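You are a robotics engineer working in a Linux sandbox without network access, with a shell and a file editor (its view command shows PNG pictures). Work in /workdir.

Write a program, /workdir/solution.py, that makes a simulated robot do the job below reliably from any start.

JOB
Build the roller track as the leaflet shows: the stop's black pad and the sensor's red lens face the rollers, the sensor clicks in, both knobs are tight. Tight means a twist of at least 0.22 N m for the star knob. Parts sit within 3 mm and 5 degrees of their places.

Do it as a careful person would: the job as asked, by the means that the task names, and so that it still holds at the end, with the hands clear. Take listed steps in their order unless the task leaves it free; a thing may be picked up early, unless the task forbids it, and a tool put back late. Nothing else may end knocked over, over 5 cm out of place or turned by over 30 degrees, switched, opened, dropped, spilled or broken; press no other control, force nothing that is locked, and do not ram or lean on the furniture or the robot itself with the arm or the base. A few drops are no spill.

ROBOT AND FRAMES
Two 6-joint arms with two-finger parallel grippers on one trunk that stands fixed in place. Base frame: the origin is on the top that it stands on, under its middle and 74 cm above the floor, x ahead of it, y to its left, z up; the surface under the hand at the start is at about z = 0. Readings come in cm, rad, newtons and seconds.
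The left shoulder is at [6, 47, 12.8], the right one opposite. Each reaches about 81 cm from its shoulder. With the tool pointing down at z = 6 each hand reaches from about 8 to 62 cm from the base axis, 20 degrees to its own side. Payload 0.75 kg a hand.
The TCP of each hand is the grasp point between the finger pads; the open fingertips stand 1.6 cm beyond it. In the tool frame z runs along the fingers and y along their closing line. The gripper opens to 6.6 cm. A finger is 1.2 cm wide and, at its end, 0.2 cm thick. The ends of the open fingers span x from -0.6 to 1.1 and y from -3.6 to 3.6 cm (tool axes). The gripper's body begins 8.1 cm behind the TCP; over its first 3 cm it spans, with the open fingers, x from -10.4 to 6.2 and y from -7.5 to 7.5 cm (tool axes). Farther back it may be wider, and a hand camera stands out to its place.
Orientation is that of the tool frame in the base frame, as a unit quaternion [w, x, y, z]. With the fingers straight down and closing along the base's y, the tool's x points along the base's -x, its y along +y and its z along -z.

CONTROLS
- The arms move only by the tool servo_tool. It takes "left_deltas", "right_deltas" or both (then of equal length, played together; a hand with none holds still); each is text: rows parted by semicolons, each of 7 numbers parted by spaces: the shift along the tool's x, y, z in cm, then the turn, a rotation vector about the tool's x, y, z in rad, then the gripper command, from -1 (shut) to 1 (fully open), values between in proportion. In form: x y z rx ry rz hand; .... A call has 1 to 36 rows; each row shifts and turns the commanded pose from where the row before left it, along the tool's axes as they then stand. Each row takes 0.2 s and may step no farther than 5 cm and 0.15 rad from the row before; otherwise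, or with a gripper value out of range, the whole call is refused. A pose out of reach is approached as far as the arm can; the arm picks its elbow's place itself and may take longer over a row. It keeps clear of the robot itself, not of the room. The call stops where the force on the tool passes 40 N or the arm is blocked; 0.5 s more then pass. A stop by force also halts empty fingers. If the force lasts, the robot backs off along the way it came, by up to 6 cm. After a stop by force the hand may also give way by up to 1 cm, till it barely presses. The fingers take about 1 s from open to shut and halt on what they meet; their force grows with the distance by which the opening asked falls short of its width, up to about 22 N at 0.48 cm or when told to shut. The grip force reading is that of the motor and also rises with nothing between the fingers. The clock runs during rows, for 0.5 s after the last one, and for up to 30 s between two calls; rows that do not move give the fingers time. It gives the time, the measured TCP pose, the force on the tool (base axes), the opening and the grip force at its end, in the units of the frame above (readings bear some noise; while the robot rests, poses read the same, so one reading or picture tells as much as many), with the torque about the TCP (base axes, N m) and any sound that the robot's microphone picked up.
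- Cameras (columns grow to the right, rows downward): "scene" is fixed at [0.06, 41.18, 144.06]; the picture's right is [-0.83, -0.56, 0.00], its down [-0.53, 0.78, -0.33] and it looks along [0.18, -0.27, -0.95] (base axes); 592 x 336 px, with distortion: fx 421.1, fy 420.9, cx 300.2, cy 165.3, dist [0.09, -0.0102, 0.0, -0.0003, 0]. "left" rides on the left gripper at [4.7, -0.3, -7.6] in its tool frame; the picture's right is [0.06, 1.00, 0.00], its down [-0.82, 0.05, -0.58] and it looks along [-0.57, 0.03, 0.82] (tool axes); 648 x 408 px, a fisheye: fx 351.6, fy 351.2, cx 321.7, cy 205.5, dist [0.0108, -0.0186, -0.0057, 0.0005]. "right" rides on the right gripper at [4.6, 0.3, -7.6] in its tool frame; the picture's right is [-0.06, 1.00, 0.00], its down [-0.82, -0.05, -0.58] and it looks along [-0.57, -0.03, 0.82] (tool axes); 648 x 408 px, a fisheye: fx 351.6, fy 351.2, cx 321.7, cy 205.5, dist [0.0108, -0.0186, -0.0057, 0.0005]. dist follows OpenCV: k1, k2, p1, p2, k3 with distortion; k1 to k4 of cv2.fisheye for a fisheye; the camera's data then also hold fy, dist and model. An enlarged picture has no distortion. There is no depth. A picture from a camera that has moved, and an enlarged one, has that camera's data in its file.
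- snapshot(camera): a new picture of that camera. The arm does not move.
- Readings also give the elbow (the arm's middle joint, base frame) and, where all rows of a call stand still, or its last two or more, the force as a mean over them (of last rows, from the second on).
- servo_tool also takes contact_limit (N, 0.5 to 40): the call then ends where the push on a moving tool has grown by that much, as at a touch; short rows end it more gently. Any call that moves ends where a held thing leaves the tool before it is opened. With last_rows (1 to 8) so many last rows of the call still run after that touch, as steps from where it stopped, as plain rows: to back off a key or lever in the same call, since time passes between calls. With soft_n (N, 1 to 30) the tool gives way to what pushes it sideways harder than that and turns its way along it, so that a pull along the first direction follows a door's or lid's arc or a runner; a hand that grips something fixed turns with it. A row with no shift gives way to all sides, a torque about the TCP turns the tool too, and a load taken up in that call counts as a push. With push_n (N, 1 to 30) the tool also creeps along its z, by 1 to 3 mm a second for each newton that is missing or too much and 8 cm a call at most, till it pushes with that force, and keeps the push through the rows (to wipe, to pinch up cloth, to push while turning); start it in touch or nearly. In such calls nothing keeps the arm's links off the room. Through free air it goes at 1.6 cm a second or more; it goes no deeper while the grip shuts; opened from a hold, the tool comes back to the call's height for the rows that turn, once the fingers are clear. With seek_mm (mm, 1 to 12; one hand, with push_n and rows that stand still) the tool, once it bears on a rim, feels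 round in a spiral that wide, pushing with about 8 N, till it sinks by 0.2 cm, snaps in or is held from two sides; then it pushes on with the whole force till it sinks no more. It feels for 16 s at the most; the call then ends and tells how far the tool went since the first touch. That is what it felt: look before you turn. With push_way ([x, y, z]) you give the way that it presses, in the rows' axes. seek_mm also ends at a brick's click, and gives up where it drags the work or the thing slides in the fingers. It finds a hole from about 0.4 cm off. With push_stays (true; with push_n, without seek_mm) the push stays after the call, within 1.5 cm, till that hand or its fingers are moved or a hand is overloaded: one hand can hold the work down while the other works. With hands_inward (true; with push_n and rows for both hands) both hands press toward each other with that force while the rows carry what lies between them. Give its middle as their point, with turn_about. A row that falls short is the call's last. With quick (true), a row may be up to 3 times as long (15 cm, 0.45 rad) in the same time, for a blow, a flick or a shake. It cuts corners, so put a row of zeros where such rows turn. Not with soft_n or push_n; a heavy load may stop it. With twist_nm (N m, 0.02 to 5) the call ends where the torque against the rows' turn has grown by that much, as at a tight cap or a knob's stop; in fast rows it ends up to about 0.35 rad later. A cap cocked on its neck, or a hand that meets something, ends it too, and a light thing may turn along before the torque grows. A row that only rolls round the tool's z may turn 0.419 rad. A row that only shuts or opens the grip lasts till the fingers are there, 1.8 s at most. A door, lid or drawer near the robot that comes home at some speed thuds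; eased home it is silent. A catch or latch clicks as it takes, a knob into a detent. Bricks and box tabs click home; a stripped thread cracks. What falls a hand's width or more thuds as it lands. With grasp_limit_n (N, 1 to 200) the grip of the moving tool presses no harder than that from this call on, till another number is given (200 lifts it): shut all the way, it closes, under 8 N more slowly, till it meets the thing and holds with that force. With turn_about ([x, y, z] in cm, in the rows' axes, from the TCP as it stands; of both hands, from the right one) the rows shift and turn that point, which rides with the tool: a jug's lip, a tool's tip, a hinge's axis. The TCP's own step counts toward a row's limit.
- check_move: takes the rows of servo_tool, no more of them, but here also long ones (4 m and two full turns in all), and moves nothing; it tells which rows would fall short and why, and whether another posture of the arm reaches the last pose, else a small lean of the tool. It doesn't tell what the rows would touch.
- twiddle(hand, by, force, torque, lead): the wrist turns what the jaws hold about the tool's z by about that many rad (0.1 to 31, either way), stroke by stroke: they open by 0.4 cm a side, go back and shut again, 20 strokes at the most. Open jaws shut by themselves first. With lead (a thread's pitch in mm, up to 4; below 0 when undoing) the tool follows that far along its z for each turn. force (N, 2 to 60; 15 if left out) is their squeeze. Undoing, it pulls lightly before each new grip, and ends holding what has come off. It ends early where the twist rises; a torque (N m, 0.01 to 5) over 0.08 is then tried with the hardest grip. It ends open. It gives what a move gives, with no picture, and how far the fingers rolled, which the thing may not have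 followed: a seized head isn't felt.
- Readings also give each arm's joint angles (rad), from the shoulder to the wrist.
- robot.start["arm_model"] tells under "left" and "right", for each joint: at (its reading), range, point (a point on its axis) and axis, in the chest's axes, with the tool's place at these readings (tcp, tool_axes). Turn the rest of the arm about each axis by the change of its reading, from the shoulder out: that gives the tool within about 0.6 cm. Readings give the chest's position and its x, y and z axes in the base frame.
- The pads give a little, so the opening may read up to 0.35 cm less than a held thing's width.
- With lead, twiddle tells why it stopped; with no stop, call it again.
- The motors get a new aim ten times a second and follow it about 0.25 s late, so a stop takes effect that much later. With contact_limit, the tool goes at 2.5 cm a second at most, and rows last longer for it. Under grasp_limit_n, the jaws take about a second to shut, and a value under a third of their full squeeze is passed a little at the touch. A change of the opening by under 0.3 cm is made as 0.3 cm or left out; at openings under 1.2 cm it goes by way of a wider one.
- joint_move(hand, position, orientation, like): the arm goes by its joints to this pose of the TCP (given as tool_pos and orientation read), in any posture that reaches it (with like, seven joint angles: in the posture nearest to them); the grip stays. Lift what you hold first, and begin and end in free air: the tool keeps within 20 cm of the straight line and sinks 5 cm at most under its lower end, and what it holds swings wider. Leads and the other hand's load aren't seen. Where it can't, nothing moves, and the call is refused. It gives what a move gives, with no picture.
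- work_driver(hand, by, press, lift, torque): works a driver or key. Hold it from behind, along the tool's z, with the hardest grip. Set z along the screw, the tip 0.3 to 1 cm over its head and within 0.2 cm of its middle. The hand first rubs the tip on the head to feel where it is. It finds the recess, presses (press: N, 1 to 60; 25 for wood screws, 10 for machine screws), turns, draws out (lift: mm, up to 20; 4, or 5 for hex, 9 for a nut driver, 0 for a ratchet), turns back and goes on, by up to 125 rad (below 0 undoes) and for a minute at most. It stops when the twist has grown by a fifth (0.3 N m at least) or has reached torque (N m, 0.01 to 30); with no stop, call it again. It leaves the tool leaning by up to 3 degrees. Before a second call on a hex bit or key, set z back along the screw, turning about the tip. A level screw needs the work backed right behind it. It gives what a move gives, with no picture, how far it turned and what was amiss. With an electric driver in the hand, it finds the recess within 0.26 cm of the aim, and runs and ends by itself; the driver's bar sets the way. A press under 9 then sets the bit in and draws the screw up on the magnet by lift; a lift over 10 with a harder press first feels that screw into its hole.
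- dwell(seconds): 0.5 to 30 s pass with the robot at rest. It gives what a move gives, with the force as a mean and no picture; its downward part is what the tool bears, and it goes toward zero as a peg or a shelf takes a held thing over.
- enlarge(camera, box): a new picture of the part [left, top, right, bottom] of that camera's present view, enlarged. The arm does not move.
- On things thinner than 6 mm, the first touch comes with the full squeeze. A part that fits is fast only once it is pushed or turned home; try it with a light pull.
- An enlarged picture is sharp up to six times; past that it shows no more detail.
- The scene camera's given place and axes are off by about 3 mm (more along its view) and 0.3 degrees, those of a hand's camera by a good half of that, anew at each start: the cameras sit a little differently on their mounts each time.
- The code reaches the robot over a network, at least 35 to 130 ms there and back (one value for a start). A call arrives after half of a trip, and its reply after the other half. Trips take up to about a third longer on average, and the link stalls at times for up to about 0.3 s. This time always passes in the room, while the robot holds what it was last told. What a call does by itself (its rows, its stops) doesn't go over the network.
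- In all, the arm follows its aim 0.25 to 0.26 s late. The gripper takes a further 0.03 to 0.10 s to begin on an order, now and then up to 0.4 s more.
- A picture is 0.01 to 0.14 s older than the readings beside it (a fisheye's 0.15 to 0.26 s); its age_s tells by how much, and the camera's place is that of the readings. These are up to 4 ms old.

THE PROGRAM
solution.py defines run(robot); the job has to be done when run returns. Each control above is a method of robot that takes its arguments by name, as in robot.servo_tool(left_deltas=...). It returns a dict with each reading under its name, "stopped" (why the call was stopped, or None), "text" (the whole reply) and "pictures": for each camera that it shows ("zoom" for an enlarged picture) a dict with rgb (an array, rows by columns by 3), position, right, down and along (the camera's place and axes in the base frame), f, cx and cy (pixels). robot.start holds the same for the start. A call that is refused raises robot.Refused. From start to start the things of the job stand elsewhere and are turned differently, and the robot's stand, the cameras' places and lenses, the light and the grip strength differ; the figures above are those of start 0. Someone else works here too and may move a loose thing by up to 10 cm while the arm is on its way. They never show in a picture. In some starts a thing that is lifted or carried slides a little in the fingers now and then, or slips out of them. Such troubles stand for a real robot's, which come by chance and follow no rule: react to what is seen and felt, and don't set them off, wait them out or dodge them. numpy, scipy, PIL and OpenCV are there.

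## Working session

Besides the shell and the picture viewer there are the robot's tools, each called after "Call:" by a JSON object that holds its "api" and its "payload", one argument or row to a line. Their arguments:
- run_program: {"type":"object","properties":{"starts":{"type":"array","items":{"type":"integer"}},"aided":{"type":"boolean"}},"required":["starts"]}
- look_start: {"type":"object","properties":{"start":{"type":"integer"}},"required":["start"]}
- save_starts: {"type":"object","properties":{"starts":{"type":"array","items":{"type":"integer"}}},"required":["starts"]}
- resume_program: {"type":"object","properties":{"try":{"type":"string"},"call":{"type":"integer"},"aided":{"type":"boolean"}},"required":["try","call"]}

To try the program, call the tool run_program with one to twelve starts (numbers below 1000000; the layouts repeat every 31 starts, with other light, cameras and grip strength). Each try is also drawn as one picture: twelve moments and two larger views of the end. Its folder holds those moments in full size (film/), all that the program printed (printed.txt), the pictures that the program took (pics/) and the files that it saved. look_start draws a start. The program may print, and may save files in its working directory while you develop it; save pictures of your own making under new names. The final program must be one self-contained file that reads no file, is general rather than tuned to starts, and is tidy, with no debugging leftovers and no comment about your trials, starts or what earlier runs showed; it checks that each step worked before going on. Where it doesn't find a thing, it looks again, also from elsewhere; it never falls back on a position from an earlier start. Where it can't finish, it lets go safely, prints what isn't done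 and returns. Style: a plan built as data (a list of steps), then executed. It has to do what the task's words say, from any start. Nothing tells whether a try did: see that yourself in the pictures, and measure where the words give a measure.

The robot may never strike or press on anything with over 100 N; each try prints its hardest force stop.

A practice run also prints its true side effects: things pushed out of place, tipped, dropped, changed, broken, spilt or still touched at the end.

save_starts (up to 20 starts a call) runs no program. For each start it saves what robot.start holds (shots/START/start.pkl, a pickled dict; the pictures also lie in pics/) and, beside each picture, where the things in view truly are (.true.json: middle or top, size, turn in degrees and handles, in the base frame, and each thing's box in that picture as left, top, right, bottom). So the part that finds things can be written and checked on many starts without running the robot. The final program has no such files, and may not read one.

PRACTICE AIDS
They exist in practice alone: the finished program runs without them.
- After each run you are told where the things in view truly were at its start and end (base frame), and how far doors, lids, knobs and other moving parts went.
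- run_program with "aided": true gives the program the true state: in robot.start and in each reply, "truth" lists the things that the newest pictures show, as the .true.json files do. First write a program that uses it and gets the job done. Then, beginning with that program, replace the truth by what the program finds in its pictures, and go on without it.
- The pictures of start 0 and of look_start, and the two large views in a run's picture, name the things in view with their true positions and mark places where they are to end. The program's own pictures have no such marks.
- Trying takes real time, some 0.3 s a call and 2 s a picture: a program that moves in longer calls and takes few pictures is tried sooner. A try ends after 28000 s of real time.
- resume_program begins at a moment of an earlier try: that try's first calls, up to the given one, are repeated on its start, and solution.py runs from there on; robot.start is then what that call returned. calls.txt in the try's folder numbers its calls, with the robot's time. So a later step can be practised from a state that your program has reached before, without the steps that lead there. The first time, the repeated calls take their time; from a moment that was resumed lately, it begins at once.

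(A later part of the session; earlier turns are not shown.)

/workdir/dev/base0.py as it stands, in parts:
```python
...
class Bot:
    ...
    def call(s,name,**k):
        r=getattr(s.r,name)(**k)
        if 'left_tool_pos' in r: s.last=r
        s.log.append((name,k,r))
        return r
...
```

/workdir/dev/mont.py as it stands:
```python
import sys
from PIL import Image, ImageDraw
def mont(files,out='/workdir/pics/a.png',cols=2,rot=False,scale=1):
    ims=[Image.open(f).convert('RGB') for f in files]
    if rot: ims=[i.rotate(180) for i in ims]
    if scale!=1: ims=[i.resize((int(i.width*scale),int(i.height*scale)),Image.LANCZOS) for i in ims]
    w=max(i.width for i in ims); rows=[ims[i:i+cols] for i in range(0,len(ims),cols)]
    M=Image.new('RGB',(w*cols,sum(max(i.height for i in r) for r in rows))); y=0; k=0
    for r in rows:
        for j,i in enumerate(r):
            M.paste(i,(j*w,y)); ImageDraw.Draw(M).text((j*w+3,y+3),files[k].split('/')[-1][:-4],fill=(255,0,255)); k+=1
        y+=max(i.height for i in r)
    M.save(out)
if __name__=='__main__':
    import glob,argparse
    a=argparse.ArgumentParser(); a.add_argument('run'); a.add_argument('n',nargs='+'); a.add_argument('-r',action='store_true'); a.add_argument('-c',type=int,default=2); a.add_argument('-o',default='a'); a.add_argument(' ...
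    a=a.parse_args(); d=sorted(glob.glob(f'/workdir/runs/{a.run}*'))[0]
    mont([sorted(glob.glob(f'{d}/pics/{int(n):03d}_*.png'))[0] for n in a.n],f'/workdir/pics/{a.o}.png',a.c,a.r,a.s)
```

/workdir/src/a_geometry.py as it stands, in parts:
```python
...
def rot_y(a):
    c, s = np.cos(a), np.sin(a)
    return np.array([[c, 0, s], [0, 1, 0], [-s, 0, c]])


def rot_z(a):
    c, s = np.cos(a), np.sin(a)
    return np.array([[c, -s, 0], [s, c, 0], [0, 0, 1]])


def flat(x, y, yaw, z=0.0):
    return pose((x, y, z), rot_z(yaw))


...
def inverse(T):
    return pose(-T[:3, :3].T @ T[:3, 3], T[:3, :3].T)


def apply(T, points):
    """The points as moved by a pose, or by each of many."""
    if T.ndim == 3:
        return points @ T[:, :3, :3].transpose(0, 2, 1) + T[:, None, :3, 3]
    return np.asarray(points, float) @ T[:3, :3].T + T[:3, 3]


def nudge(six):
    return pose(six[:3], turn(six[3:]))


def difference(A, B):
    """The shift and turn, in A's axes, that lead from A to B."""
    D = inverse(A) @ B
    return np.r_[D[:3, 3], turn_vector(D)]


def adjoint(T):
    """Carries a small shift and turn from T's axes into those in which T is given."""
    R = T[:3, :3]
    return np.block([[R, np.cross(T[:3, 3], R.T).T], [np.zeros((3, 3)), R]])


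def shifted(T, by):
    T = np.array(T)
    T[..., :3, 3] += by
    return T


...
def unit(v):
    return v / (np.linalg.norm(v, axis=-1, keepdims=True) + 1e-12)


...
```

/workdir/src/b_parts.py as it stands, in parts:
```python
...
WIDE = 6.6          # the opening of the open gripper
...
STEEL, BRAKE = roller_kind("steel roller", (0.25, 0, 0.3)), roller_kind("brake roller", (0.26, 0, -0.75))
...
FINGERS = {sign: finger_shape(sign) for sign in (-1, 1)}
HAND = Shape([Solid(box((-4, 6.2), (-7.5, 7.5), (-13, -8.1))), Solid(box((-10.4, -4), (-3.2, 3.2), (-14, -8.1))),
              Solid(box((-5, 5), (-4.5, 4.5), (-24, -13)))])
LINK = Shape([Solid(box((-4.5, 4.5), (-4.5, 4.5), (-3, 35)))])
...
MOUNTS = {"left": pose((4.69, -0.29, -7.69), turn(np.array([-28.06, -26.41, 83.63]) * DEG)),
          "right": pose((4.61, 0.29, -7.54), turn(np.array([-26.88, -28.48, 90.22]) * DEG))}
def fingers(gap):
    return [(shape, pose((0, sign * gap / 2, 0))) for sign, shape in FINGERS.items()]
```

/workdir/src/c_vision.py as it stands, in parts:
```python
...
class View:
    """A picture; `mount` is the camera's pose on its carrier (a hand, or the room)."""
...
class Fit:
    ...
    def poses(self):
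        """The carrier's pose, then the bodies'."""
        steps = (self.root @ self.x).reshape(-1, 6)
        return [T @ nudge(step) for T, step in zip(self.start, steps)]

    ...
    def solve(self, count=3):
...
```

View /workdir/pics/a.png

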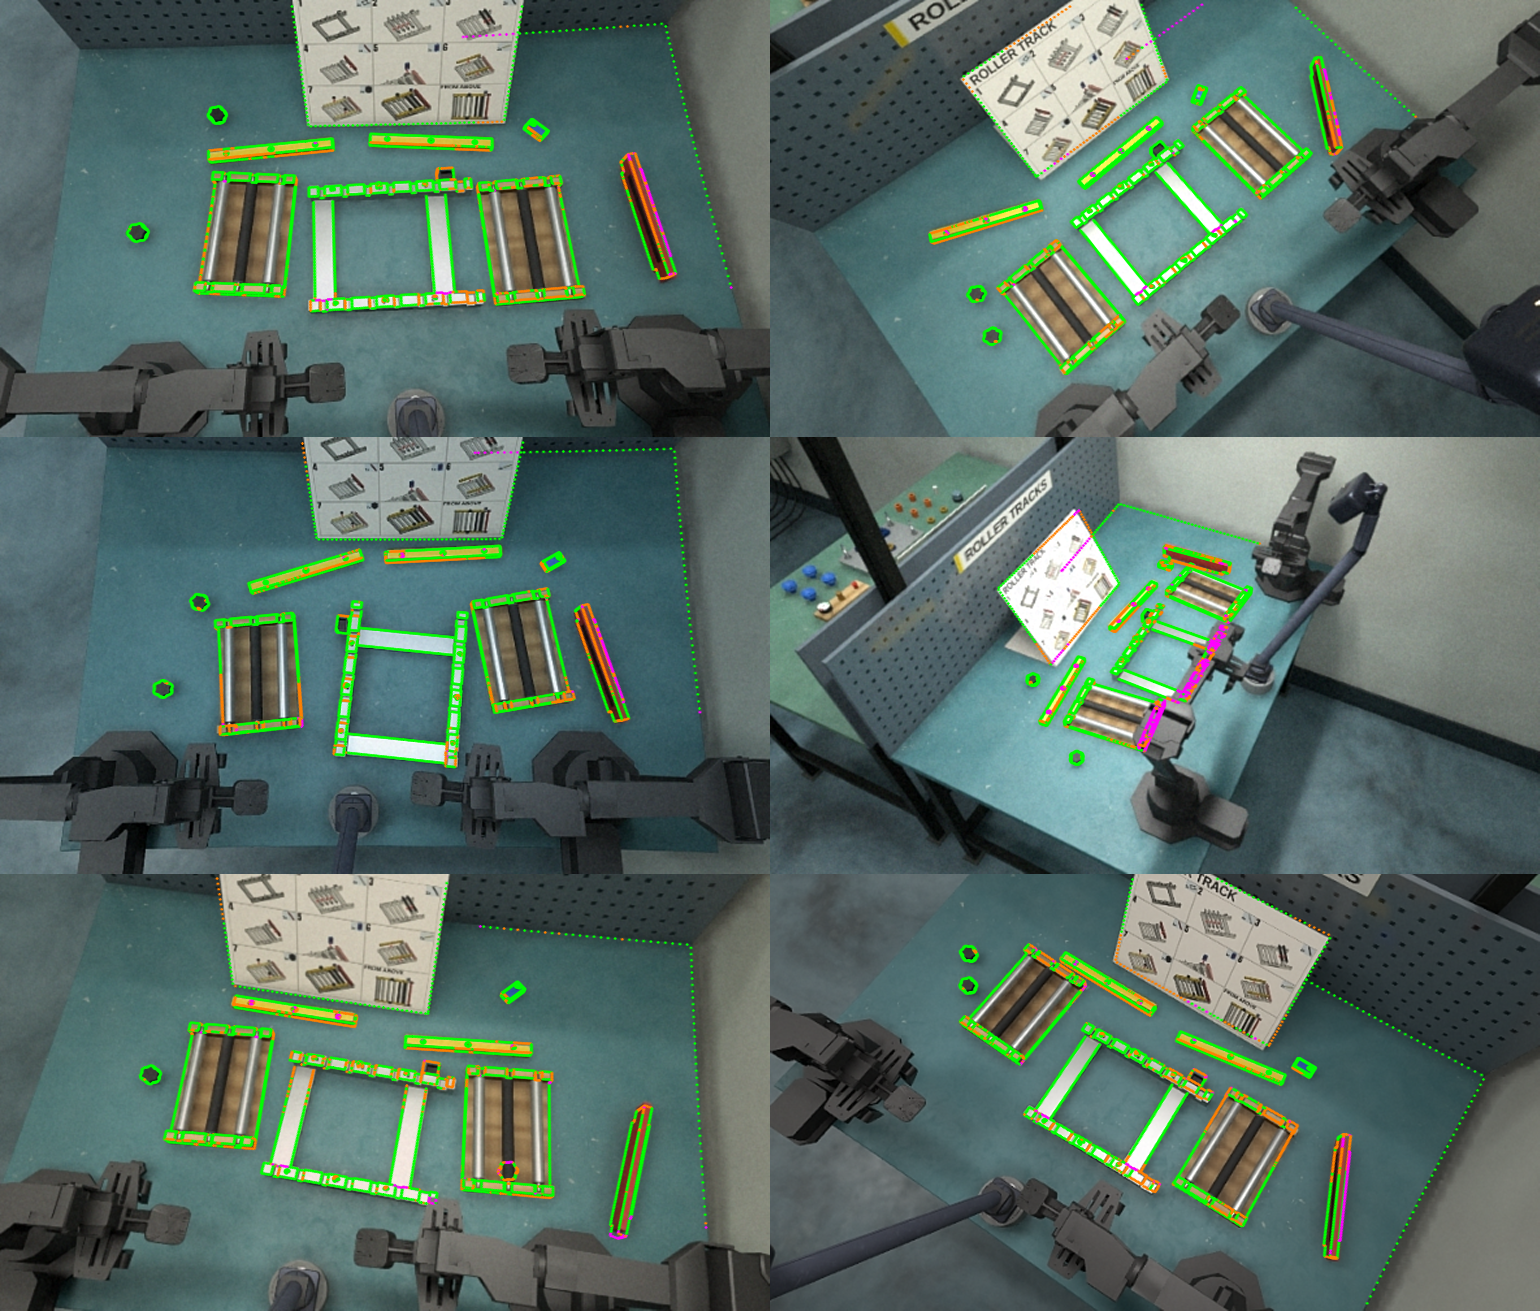

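```bash
cd /workdir; git init -q 2>/dev/null; rm -f src/d_arm.py
cat > src/d_belief.py <<'E'
# --------------------------------------------------------------------------------------
# What is believed about where things are, and how surely
# --------------------------------------------------------------------------------------

class Setback(Exception):
    """Something did not go as planned; the step may be tried again."""


class Belief:
    """A Kalman filter over the errors of the arms, the cameras and the things, six numbers each."""

    def __init__(self):
        self.covariance, self.owners = np.zeros((0, 0)), []

    def add(self, correct, spread=np.zeros(6)):
        span = slice(len(self.covariance), len(self.covariance) + 6)
        self.covariance = block_diag(self.covariance, np.diag(np.square(spread)))
        self.owners.append((span, correct))
        return span

    def rows(self, span):
        return np.eye(len(self.covariance))[span]

    def fade(self, span, keep, added):
        self.covariance[span] *= keep
        self.covariance[:, span] *= keep
        self.covariance[span, span] += added

    def absorb(self, fit, slopes):
        gain = self.covariance @ slopes.T @ (fit.root / (fit.root ** 2).sum(0))
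        self.covariance -= gain @ (np.eye(len(fit.x)) - np.linalg.inv(fit.information)) @ gain.T
        for span, correct in self.owners:
            correct(gain[span] @ fit.x)


class Thing:
    """A thing with its pose: in the room, or on a base (a hand or another thing) that carries it."""

    def __init__(self, belief, kind):
        self.belief, self.kind, self.base, self.local = belief, kind, None, None
        self.span = belief.add(self.correct)

    @property
    def found(self):
        return self.local is not None and (self.base is None or self.base.found)

    @property
    def pose(self):
        return self.base.pose @ self.local if self.base else self.local

    @property
    def body(self):
        return self.kind.shape, self.pose

    @property
    def centre(self):
        return apply(self.pose, self.kind.shape.centre)

    def slopes(self):
        """How the error of its pose depends on the belief's unknowns."""
        own = self.belief.rows(self.span)
        return own + adjoint(inverse(self.local)) @ self.base.slopes() if self.base else own

    def correct(self, step):
        if self.local is not None:
            self.local = self.local @ nudge(step)

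    def put(self, place, spread, base=None):
        """Takes the thing to be at a new place, which is given in the base's axes."""
        self.base, self.local = base, place
        self.belief.fade(self.span, 0, 0)
        self.loosen(spread)

    def loosen(self, spread):
        """Adds doubt: shifts along the base's axes and turns about them."""
        ways = np.kron(np.eye(2), self.local[:3, :3].T) * spread
        if self.kind in (STEEL, BRAKE):
            ways[4] = 0
        self.belief.fade(self.span, 1, ways @ ways.T)

    def lose(self):
        self.base = self.local = None


def on_bench(shift, degrees):
    """The doubt about a thing that lies flat."""
    return np.array([shift, shift, 0.01, 0.001, 0.001, degrees * DEG])


class SceneCamera(Thing):
    name, mount, riders = "scene", pose(), ()

    def __init__(self, belief, picture):
        super().__init__(belief, None)
        self.lens = View(picture)
        self.put(self.lens.given, np.r_[0.4, 0.4, 0.7, np.full(3, 0.35 * DEG)])


E
cat > src/e_arm.py <<'E'
# --------------------------------------------------------------------------------------
# The arms
# --------------------------------------------------------------------------------------

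SIDES = {"left": 1, "right": -1}
LOWEST = np.array([-1.2, -0.6, 0.3, -2.0, 0.3, -2.9])       # the joints' range that is used
HIGHEST = np.array([1.75, 1.19, 2.75, 2.0, 2.12, 2.9])
STRETCH = 60.0                                              # from the shoulder to the wrist, at most
BEND = np.r_[np.full(3, 0.06), np.full(3, 0.12 * DEG)]      # what the joints' offsets leave unexplained
DOWN = np.diag([-1.0, 1.0, -1.0])


def shoulder(side):
    return np.array([6, 47 * side, 12.8])


def links(side, q):
    """The poses of the upper arm, the forearm and the tool."""
    upper = pose(shoulder(side), rot_z(-side * q[0]) @ rot_y(q[1]))
    fore = upper @ pose((6, 0, 30), rot_y(q[2]))
    return upper, fore, fore @ pose((0, 0, 30), rot_z(-side * q[3]) @ rot_y(q[4]) @ rot_z(-side * q[5])) @ pose((0, 0, 20))


def forward(side, q):
    return links(side, q)[2]


def jacobian(side, q):
    T = forward(side, q)
    return np.array([difference(T, forward(side, q + d)) * 1e4 for d in np.eye(6) * 1e-4]).T


def wrist(side, T):
    """Where the wrist is, seen from the shoulder, for one or many poses of the tool."""
    return T[..., :3, 3] - 20 * T[..., :3, 2] - shoulder(side)


def joints(side, T):
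    """The joint angles for one or many poses of the tool; out of reach, the elbow is straight."""
    w, upper, kink = wrist(side, T), np.hypot(6, 30), np.arctan2(6, 30)
    bend = np.arccos(np.clip(((w ** 2).sum(-1) - upper ** 2 - 900) / (60 * upper), -1, 1))
    swing = np.arctan2(w[..., 1], w[..., 0])
    lean = (np.arctan2(np.hypot(w[..., 0], w[..., 1]), w[..., 2])
            - np.arctan2(30 * np.sin(bend), upper + 30 * np.cos(bend)) - kink)
    fore = Rotation.from_euler("ZY", np.stack([swing, lean + bend + kink], -1).reshape(-1, 2)).as_matrix()
    M = (fore.transpose(0, 2, 1) @ T[..., :3, :3].reshape(-1, 3, 3)).reshape(T.shape[:-2] + (3, 3))
    return np.stack([-side * swing, lean, bend + kink, -side * np.arctan2(M[..., 1, 2], M[..., 0, 2]),
                     np.arccos(np.clip(M[..., 2, 2], -1, 1)), -side * np.arctan2(M[..., 2, 1], -M[..., 2, 0])], -1)


def text(rows):
    return ";".join(" ".join(f"{value:.5f}" for value in row) for row in rows)


class Arm:
    """An arm with its hand and camera. Poses and joint angles are true ones unless called read."""

    found = True

    def __init__(self, name, belief, call, start):
        self.name, self.side, self.belief, self.call = name, SIDES[name], belief, call
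        self.offsets, self.bend = np.zeros(6), np.zeros(6)
        self.offset_span = belief.add(self.correct_offsets, np.array([1.8, 0.9, 0.9, 3.2, 3.2, 3.2]) * DEG)
        self.bend_span = belief.add(self.correct_bend, BEND)
        # A joint comes to rest short of its command by its sag, and by its friction in the way it moved.
        self.sag = np.array([0.04, -0.57, 0.2, 0.07, -0.15, -0.22]) * DEG
        self.friction = np.array([0.3, 0.83, 0.25, 0.17, 0.15, 0.37]) * DEG
        self.read, self.held, self.opening = None, None, WIDE
        self.update(start)
        self.aim = self.read
        self.lens = View(start["pictures"][name], pose())
        spread = block_diag(np.diag(np.r_[np.full(3, 0.15), np.full(3, 0.003)] ** 2), np.zeros((12, 12)))
        self.mount = Fit([self.lens], MOUNTS[name], self.riders, spread).solve().poses[0]

    def correct_offsets(self, step):
        self.offsets = self.offsets + step

    def correct_bend(self, step):
        self.bend = self.bend + step

    def update(self, reply):
        """Takes in new readings."""
        q = np.delete(reply[self.name + "_joint angles"], 2)
        miss = np.array(reply[self.name + "_tool_pos"]) - forward(self.side, q)[:3, 3]
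        q += np.linalg.pinv(forward(self.side, q)[:3, :3] @ jacobian(self.side, q)[:3], 0.05) @ miss
        if self.read is not None:
            keep = np.exp(-np.linalg.norm(q - self.read) / 1.5)
            self.belief.fade(self.bend_span, keep, np.diag((1 - keep ** 2) * BEND ** 2))
            self.bend = self.bend * keep
        self.read, self.gap = q, reply[self.name + "_finger_gap"]
        self.force = np.array(reply[self.name + "_wrist_force"])

    # What follows from the readings

    @property
    def q(self):
        return self.read + self.offsets

    @property
    def pose(self):
        return forward(self.side, self.q) @ nudge(self.bend)

    @property
    def riders(self):
        return fingers(self.gap)

    def slopes(self):
        return jacobian(self.side, self.q) @ self.belief.rows(self.offset_span) + self.belief.rows(self.bend_span)

    def joints(self, tools):
        return joints(self.side, tools @ inverse(nudge(self.bend)))

    def bodies(self, q=None):
        upper, fore, tool = links(self.side, self.q if q is None else q)
        return ([(LINK, upper), (LINK, upper @ pose((5, 0, 0))), (LINK, fore), (HAND, tool)]
                + [(shape, tool @ T) for shape, T in self.riders])

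    def strain(self, tools):
        """How awkward poses of the tool are; infinite where the arm does not get there."""
        q, stretch = self.joints(tools), np.linalg.norm(wrist(self.side, tools), axis=-1)
        read, tilt = q - self.offsets, np.arccos(np.clip(-tools[..., 2, 2], -1, 1))
        cost = ((tilt / 0.35) ** 2 + (np.maximum(stretch - 56.5, 0) / 2) ** 2 + (q[..., 3] / 0.7) ** 2
                + (np.maximum(np.abs(read[..., 5]) - 2.2, 0) / 0.4) ** 2 + (np.maximum(read[..., 4] - 1.9, 0) / 0.15) ** 2)
        return np.where((read > LOWEST).all(-1) & (read < HIGHEST).all(-1) & (stretch < STRETCH), cost, np.inf)

    def within_reach(self, tool, stretch=STRETCH - 0.3):
        """The pose, drawn level toward the shoulder as far as the arm needs it."""
        w = wrist(self.side, tool)
        excess = np.hypot(*w[:2]) - np.sqrt(max(stretch ** 2 - w[2] ** 2, 100))
        return shifted(tool, -max(excess, 0) * unit(w * [1, 1, 0]))

    # Moving

    def servo(self, rows, **options):
        reply = self.call("servo_tool", **{self.name + "_deltas": text(rows)}, **options)
        if reply["stopped"] or "out of reach" in reply["text"]:
            self.aim = self.read
        return reply

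    @property
    def grip(self):
        return 2 * self.opening / WIDE - 1

    def set_opening(self, opening):
        if opening != self.opening:
            self.opening = opening
            self.servo([np.r_[np.zeros(6), self.grip]] * 2)

    def follow(self, path, free=True, **options):
        """Moves through joint angles, with the commands ahead of them by each joint's lag.

        In free air, what the joints then lack refines their lags, and a stop is a setback.
        """
        slack, last, way, run, aims = self.aim - self.read, self.read, np.zeros(6), np.zeros(6), []
        for q in np.array(path) - self.offsets:
            step = q - last
            run, way = np.where(step * way > 0, run, 0) + np.abs(step), np.where(step != 0, np.sign(step), way)
            slack = slack + np.minimum(np.abs(step) / (0.04 * DEG), 1) * (self.sag + way * self.friction - slack)
            aims.append(q + slack)
            last = q
        tools = [forward(self.side, q) for q in [self.aim] + aims]
        self.aim = aims[-1]
        reply = self.servo([np.r_[difference(A, B), self.grip] for A, B in zip(tools, tools[1:])], **options)
        DEV.moved(self, last, way, run, free, reply)  #D
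        if self.aim is self.read and (free or "left the" in reply["text"]):
            raise Setback(f"the {self.name} arm was stopped: {reply['stopped'] or 'out of reach'}")
        if free:
            lack = np.clip(last - self.read, -0.6 * DEG, 0.6 * DEG) * (run > 0.1 * DEG)
            self.sag = self.sag + 0.45 * lack
            self.friction = np.maximum(self.friction + 0.12 * way * lack, 0)
        return reply

    def swing(self, stations):
        """Moves by the joints from station to station, gently off and on."""
        path = []
        for a, b in zip([self.q] + stations, stations):
            tools = [forward(self.side, q) for q in np.linspace(a, b, 9)]
            steps = np.array([difference(A, B) for A, B in zip(tools, tools[1:])]).reshape(8, 2, 3)
            count = 1.5 * 8 * (np.linalg.norm(steps, axis=2) / (3.2, 0.11)).max()
            pieces = int(count / 32) + 1
            for k in range(pieces):
                shares = (k + eased(int(count / pieces) + 3)) / pieces
                if len(path) + len(shares) > 36:
                    self.follow(path)
                    path = []
                path += [a + (b - a) * share for share in shares]
        self.follow(path)

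    def line(self, tool, step=0.8, **options):
        """Moves straight, by about `step` a row."""
        start = self.pose
        way = difference(start, tool)
        count = min(int(max(np.linalg.norm(way[:3]) / step, np.linalg.norm(way[3:]) / 0.04)) + 2, 36)
        return self.follow([self.joints(start @ nudge(way * share)) for share in eased(count)], **options)

    def settle(self, tool, points, tolerance, tries=6):
        """Corrects the pose till the points, given in the tool's axes, are where they belong."""
        def miss(T):
            return np.linalg.norm((apply(T, points) - apply(tool, points)) * (1, 1, 0.4), axis=1).max()

        choices = np.array(list(itertools.product((0, 1), repeat=6)))[1:]
        for _ in range(tries):
            if miss(self.pose) < tolerance:
                break
            lack = self.joints(tool) - self.q
            targets = self.q + choices * lack
            merits = [miss(forward(self.side, q) @ nudge(self.bend)) for q in targets] + 0.012 * choices.sum(1)
            self.follow([targets[merits.argmin()]] * 2)
        DEV.log("settled %.2f" % miss(self.pose))  #D


def eased(count):
    shares = np.arange(1, count + 1) / count
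    return shares ** 2 * (3 - 2 * shares)


E
python3 - <<'E'
p='/workdir/src/b_parts.py'; s=open(p).read()
s=s.rstrip()+'''


def hand_balls(gap):
    """Balls that cover the hand: their middles in the tool's axes, and their radii."""
    blade = FINGERS[1].solids[0].points
    tips, roots = blade[[0, 1, 2, 3]], blade[[6, 5, 4, 7]]
    finger = np.vstack([tips + share * (roots - tips) for share in (0, 0.05, 0.1, 0.16, 0.23, 0.3, 0.4, 0.5, 0.65, 0.8)])
    finger = np.vstack([finger, (finger[1::4] + finger[3::4]) / 2, box((0.5, 2.7), (1, 3, 5), (-4.2,))]) + (0, gap / 2, 0)
    body = np.vstack([box(np.linspace(-3, 5.2, 5), np.linspace(-6.5, 6.5, 7), (-9,)), box((-5, -7, -9.4), (-2.2, 0, 2.2), (-9,)),
                      box((-9.4,), (-2.2, 2.2), (-13,)), box((-3, 5.2), (-6.5, 6.5), (-12,)), box((5, 7.5), (-1.5, 1.5), (-8,))])
    balls = [(finger, 0), (finger * (1, -1, 1), 0), (body, 1.1), (box((0,), (0,), (-16, -20, -24)), 5.5)]
    return np.vstack([p for p, _ in balls]), np.concatenate([np.full(len(p), r) for p, r in balls])

'''
open(p,'w').write(s)
E
python3 dev/mont.py 004 0 1 2 3 -c 2 >/dev/null 2>&1; ls runs/004_start0/pics | head -5; ls runs/004_start0; head -c 600 runs/004_start0/calls.txt
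```

```text
000_left.json
000_left.png
000_right.json
000_right.png
000_scene.json
calls.txt
film
film.png
log.pkl
pics
printed.txt
solution.py
1 3.0 s servo_tool
2 3.7 s servo_tool
3 4.5 s servo_tool
4 5.3 s servo_tool
5 6.0 s servo_tool
6 6.8 s servo_tool
7 7.6 s servo_tool
8 8.3 s servo_tool
9 9.1 s servo_tool
10 9.9 s servo_tool
11 11.7 s servo_tool
12 12.7 s dwell
13 12.8 s snapshot
14 12.8 s enlarge
15 12.9 s enlarge
16 12.9 s enlarge
17 13.0 s enlarge
18 13.1 s enlarge
19 16.3 s servo_tool
20 16.3 s snapshot
21 16.4 s enlarge
22 16.5 s enlarge
23 16.5 s enlarge
24 16.6 s enlarge
25 16.7 s enlarge
26 19.7 s servo_tool
27 20.7 s dwell
28 20.8 s snapshot
29 20.8 s enlarge
30 22.4 s servo_tool
31 23.5 s dwell
32 23.5 s snapshot
33 
```

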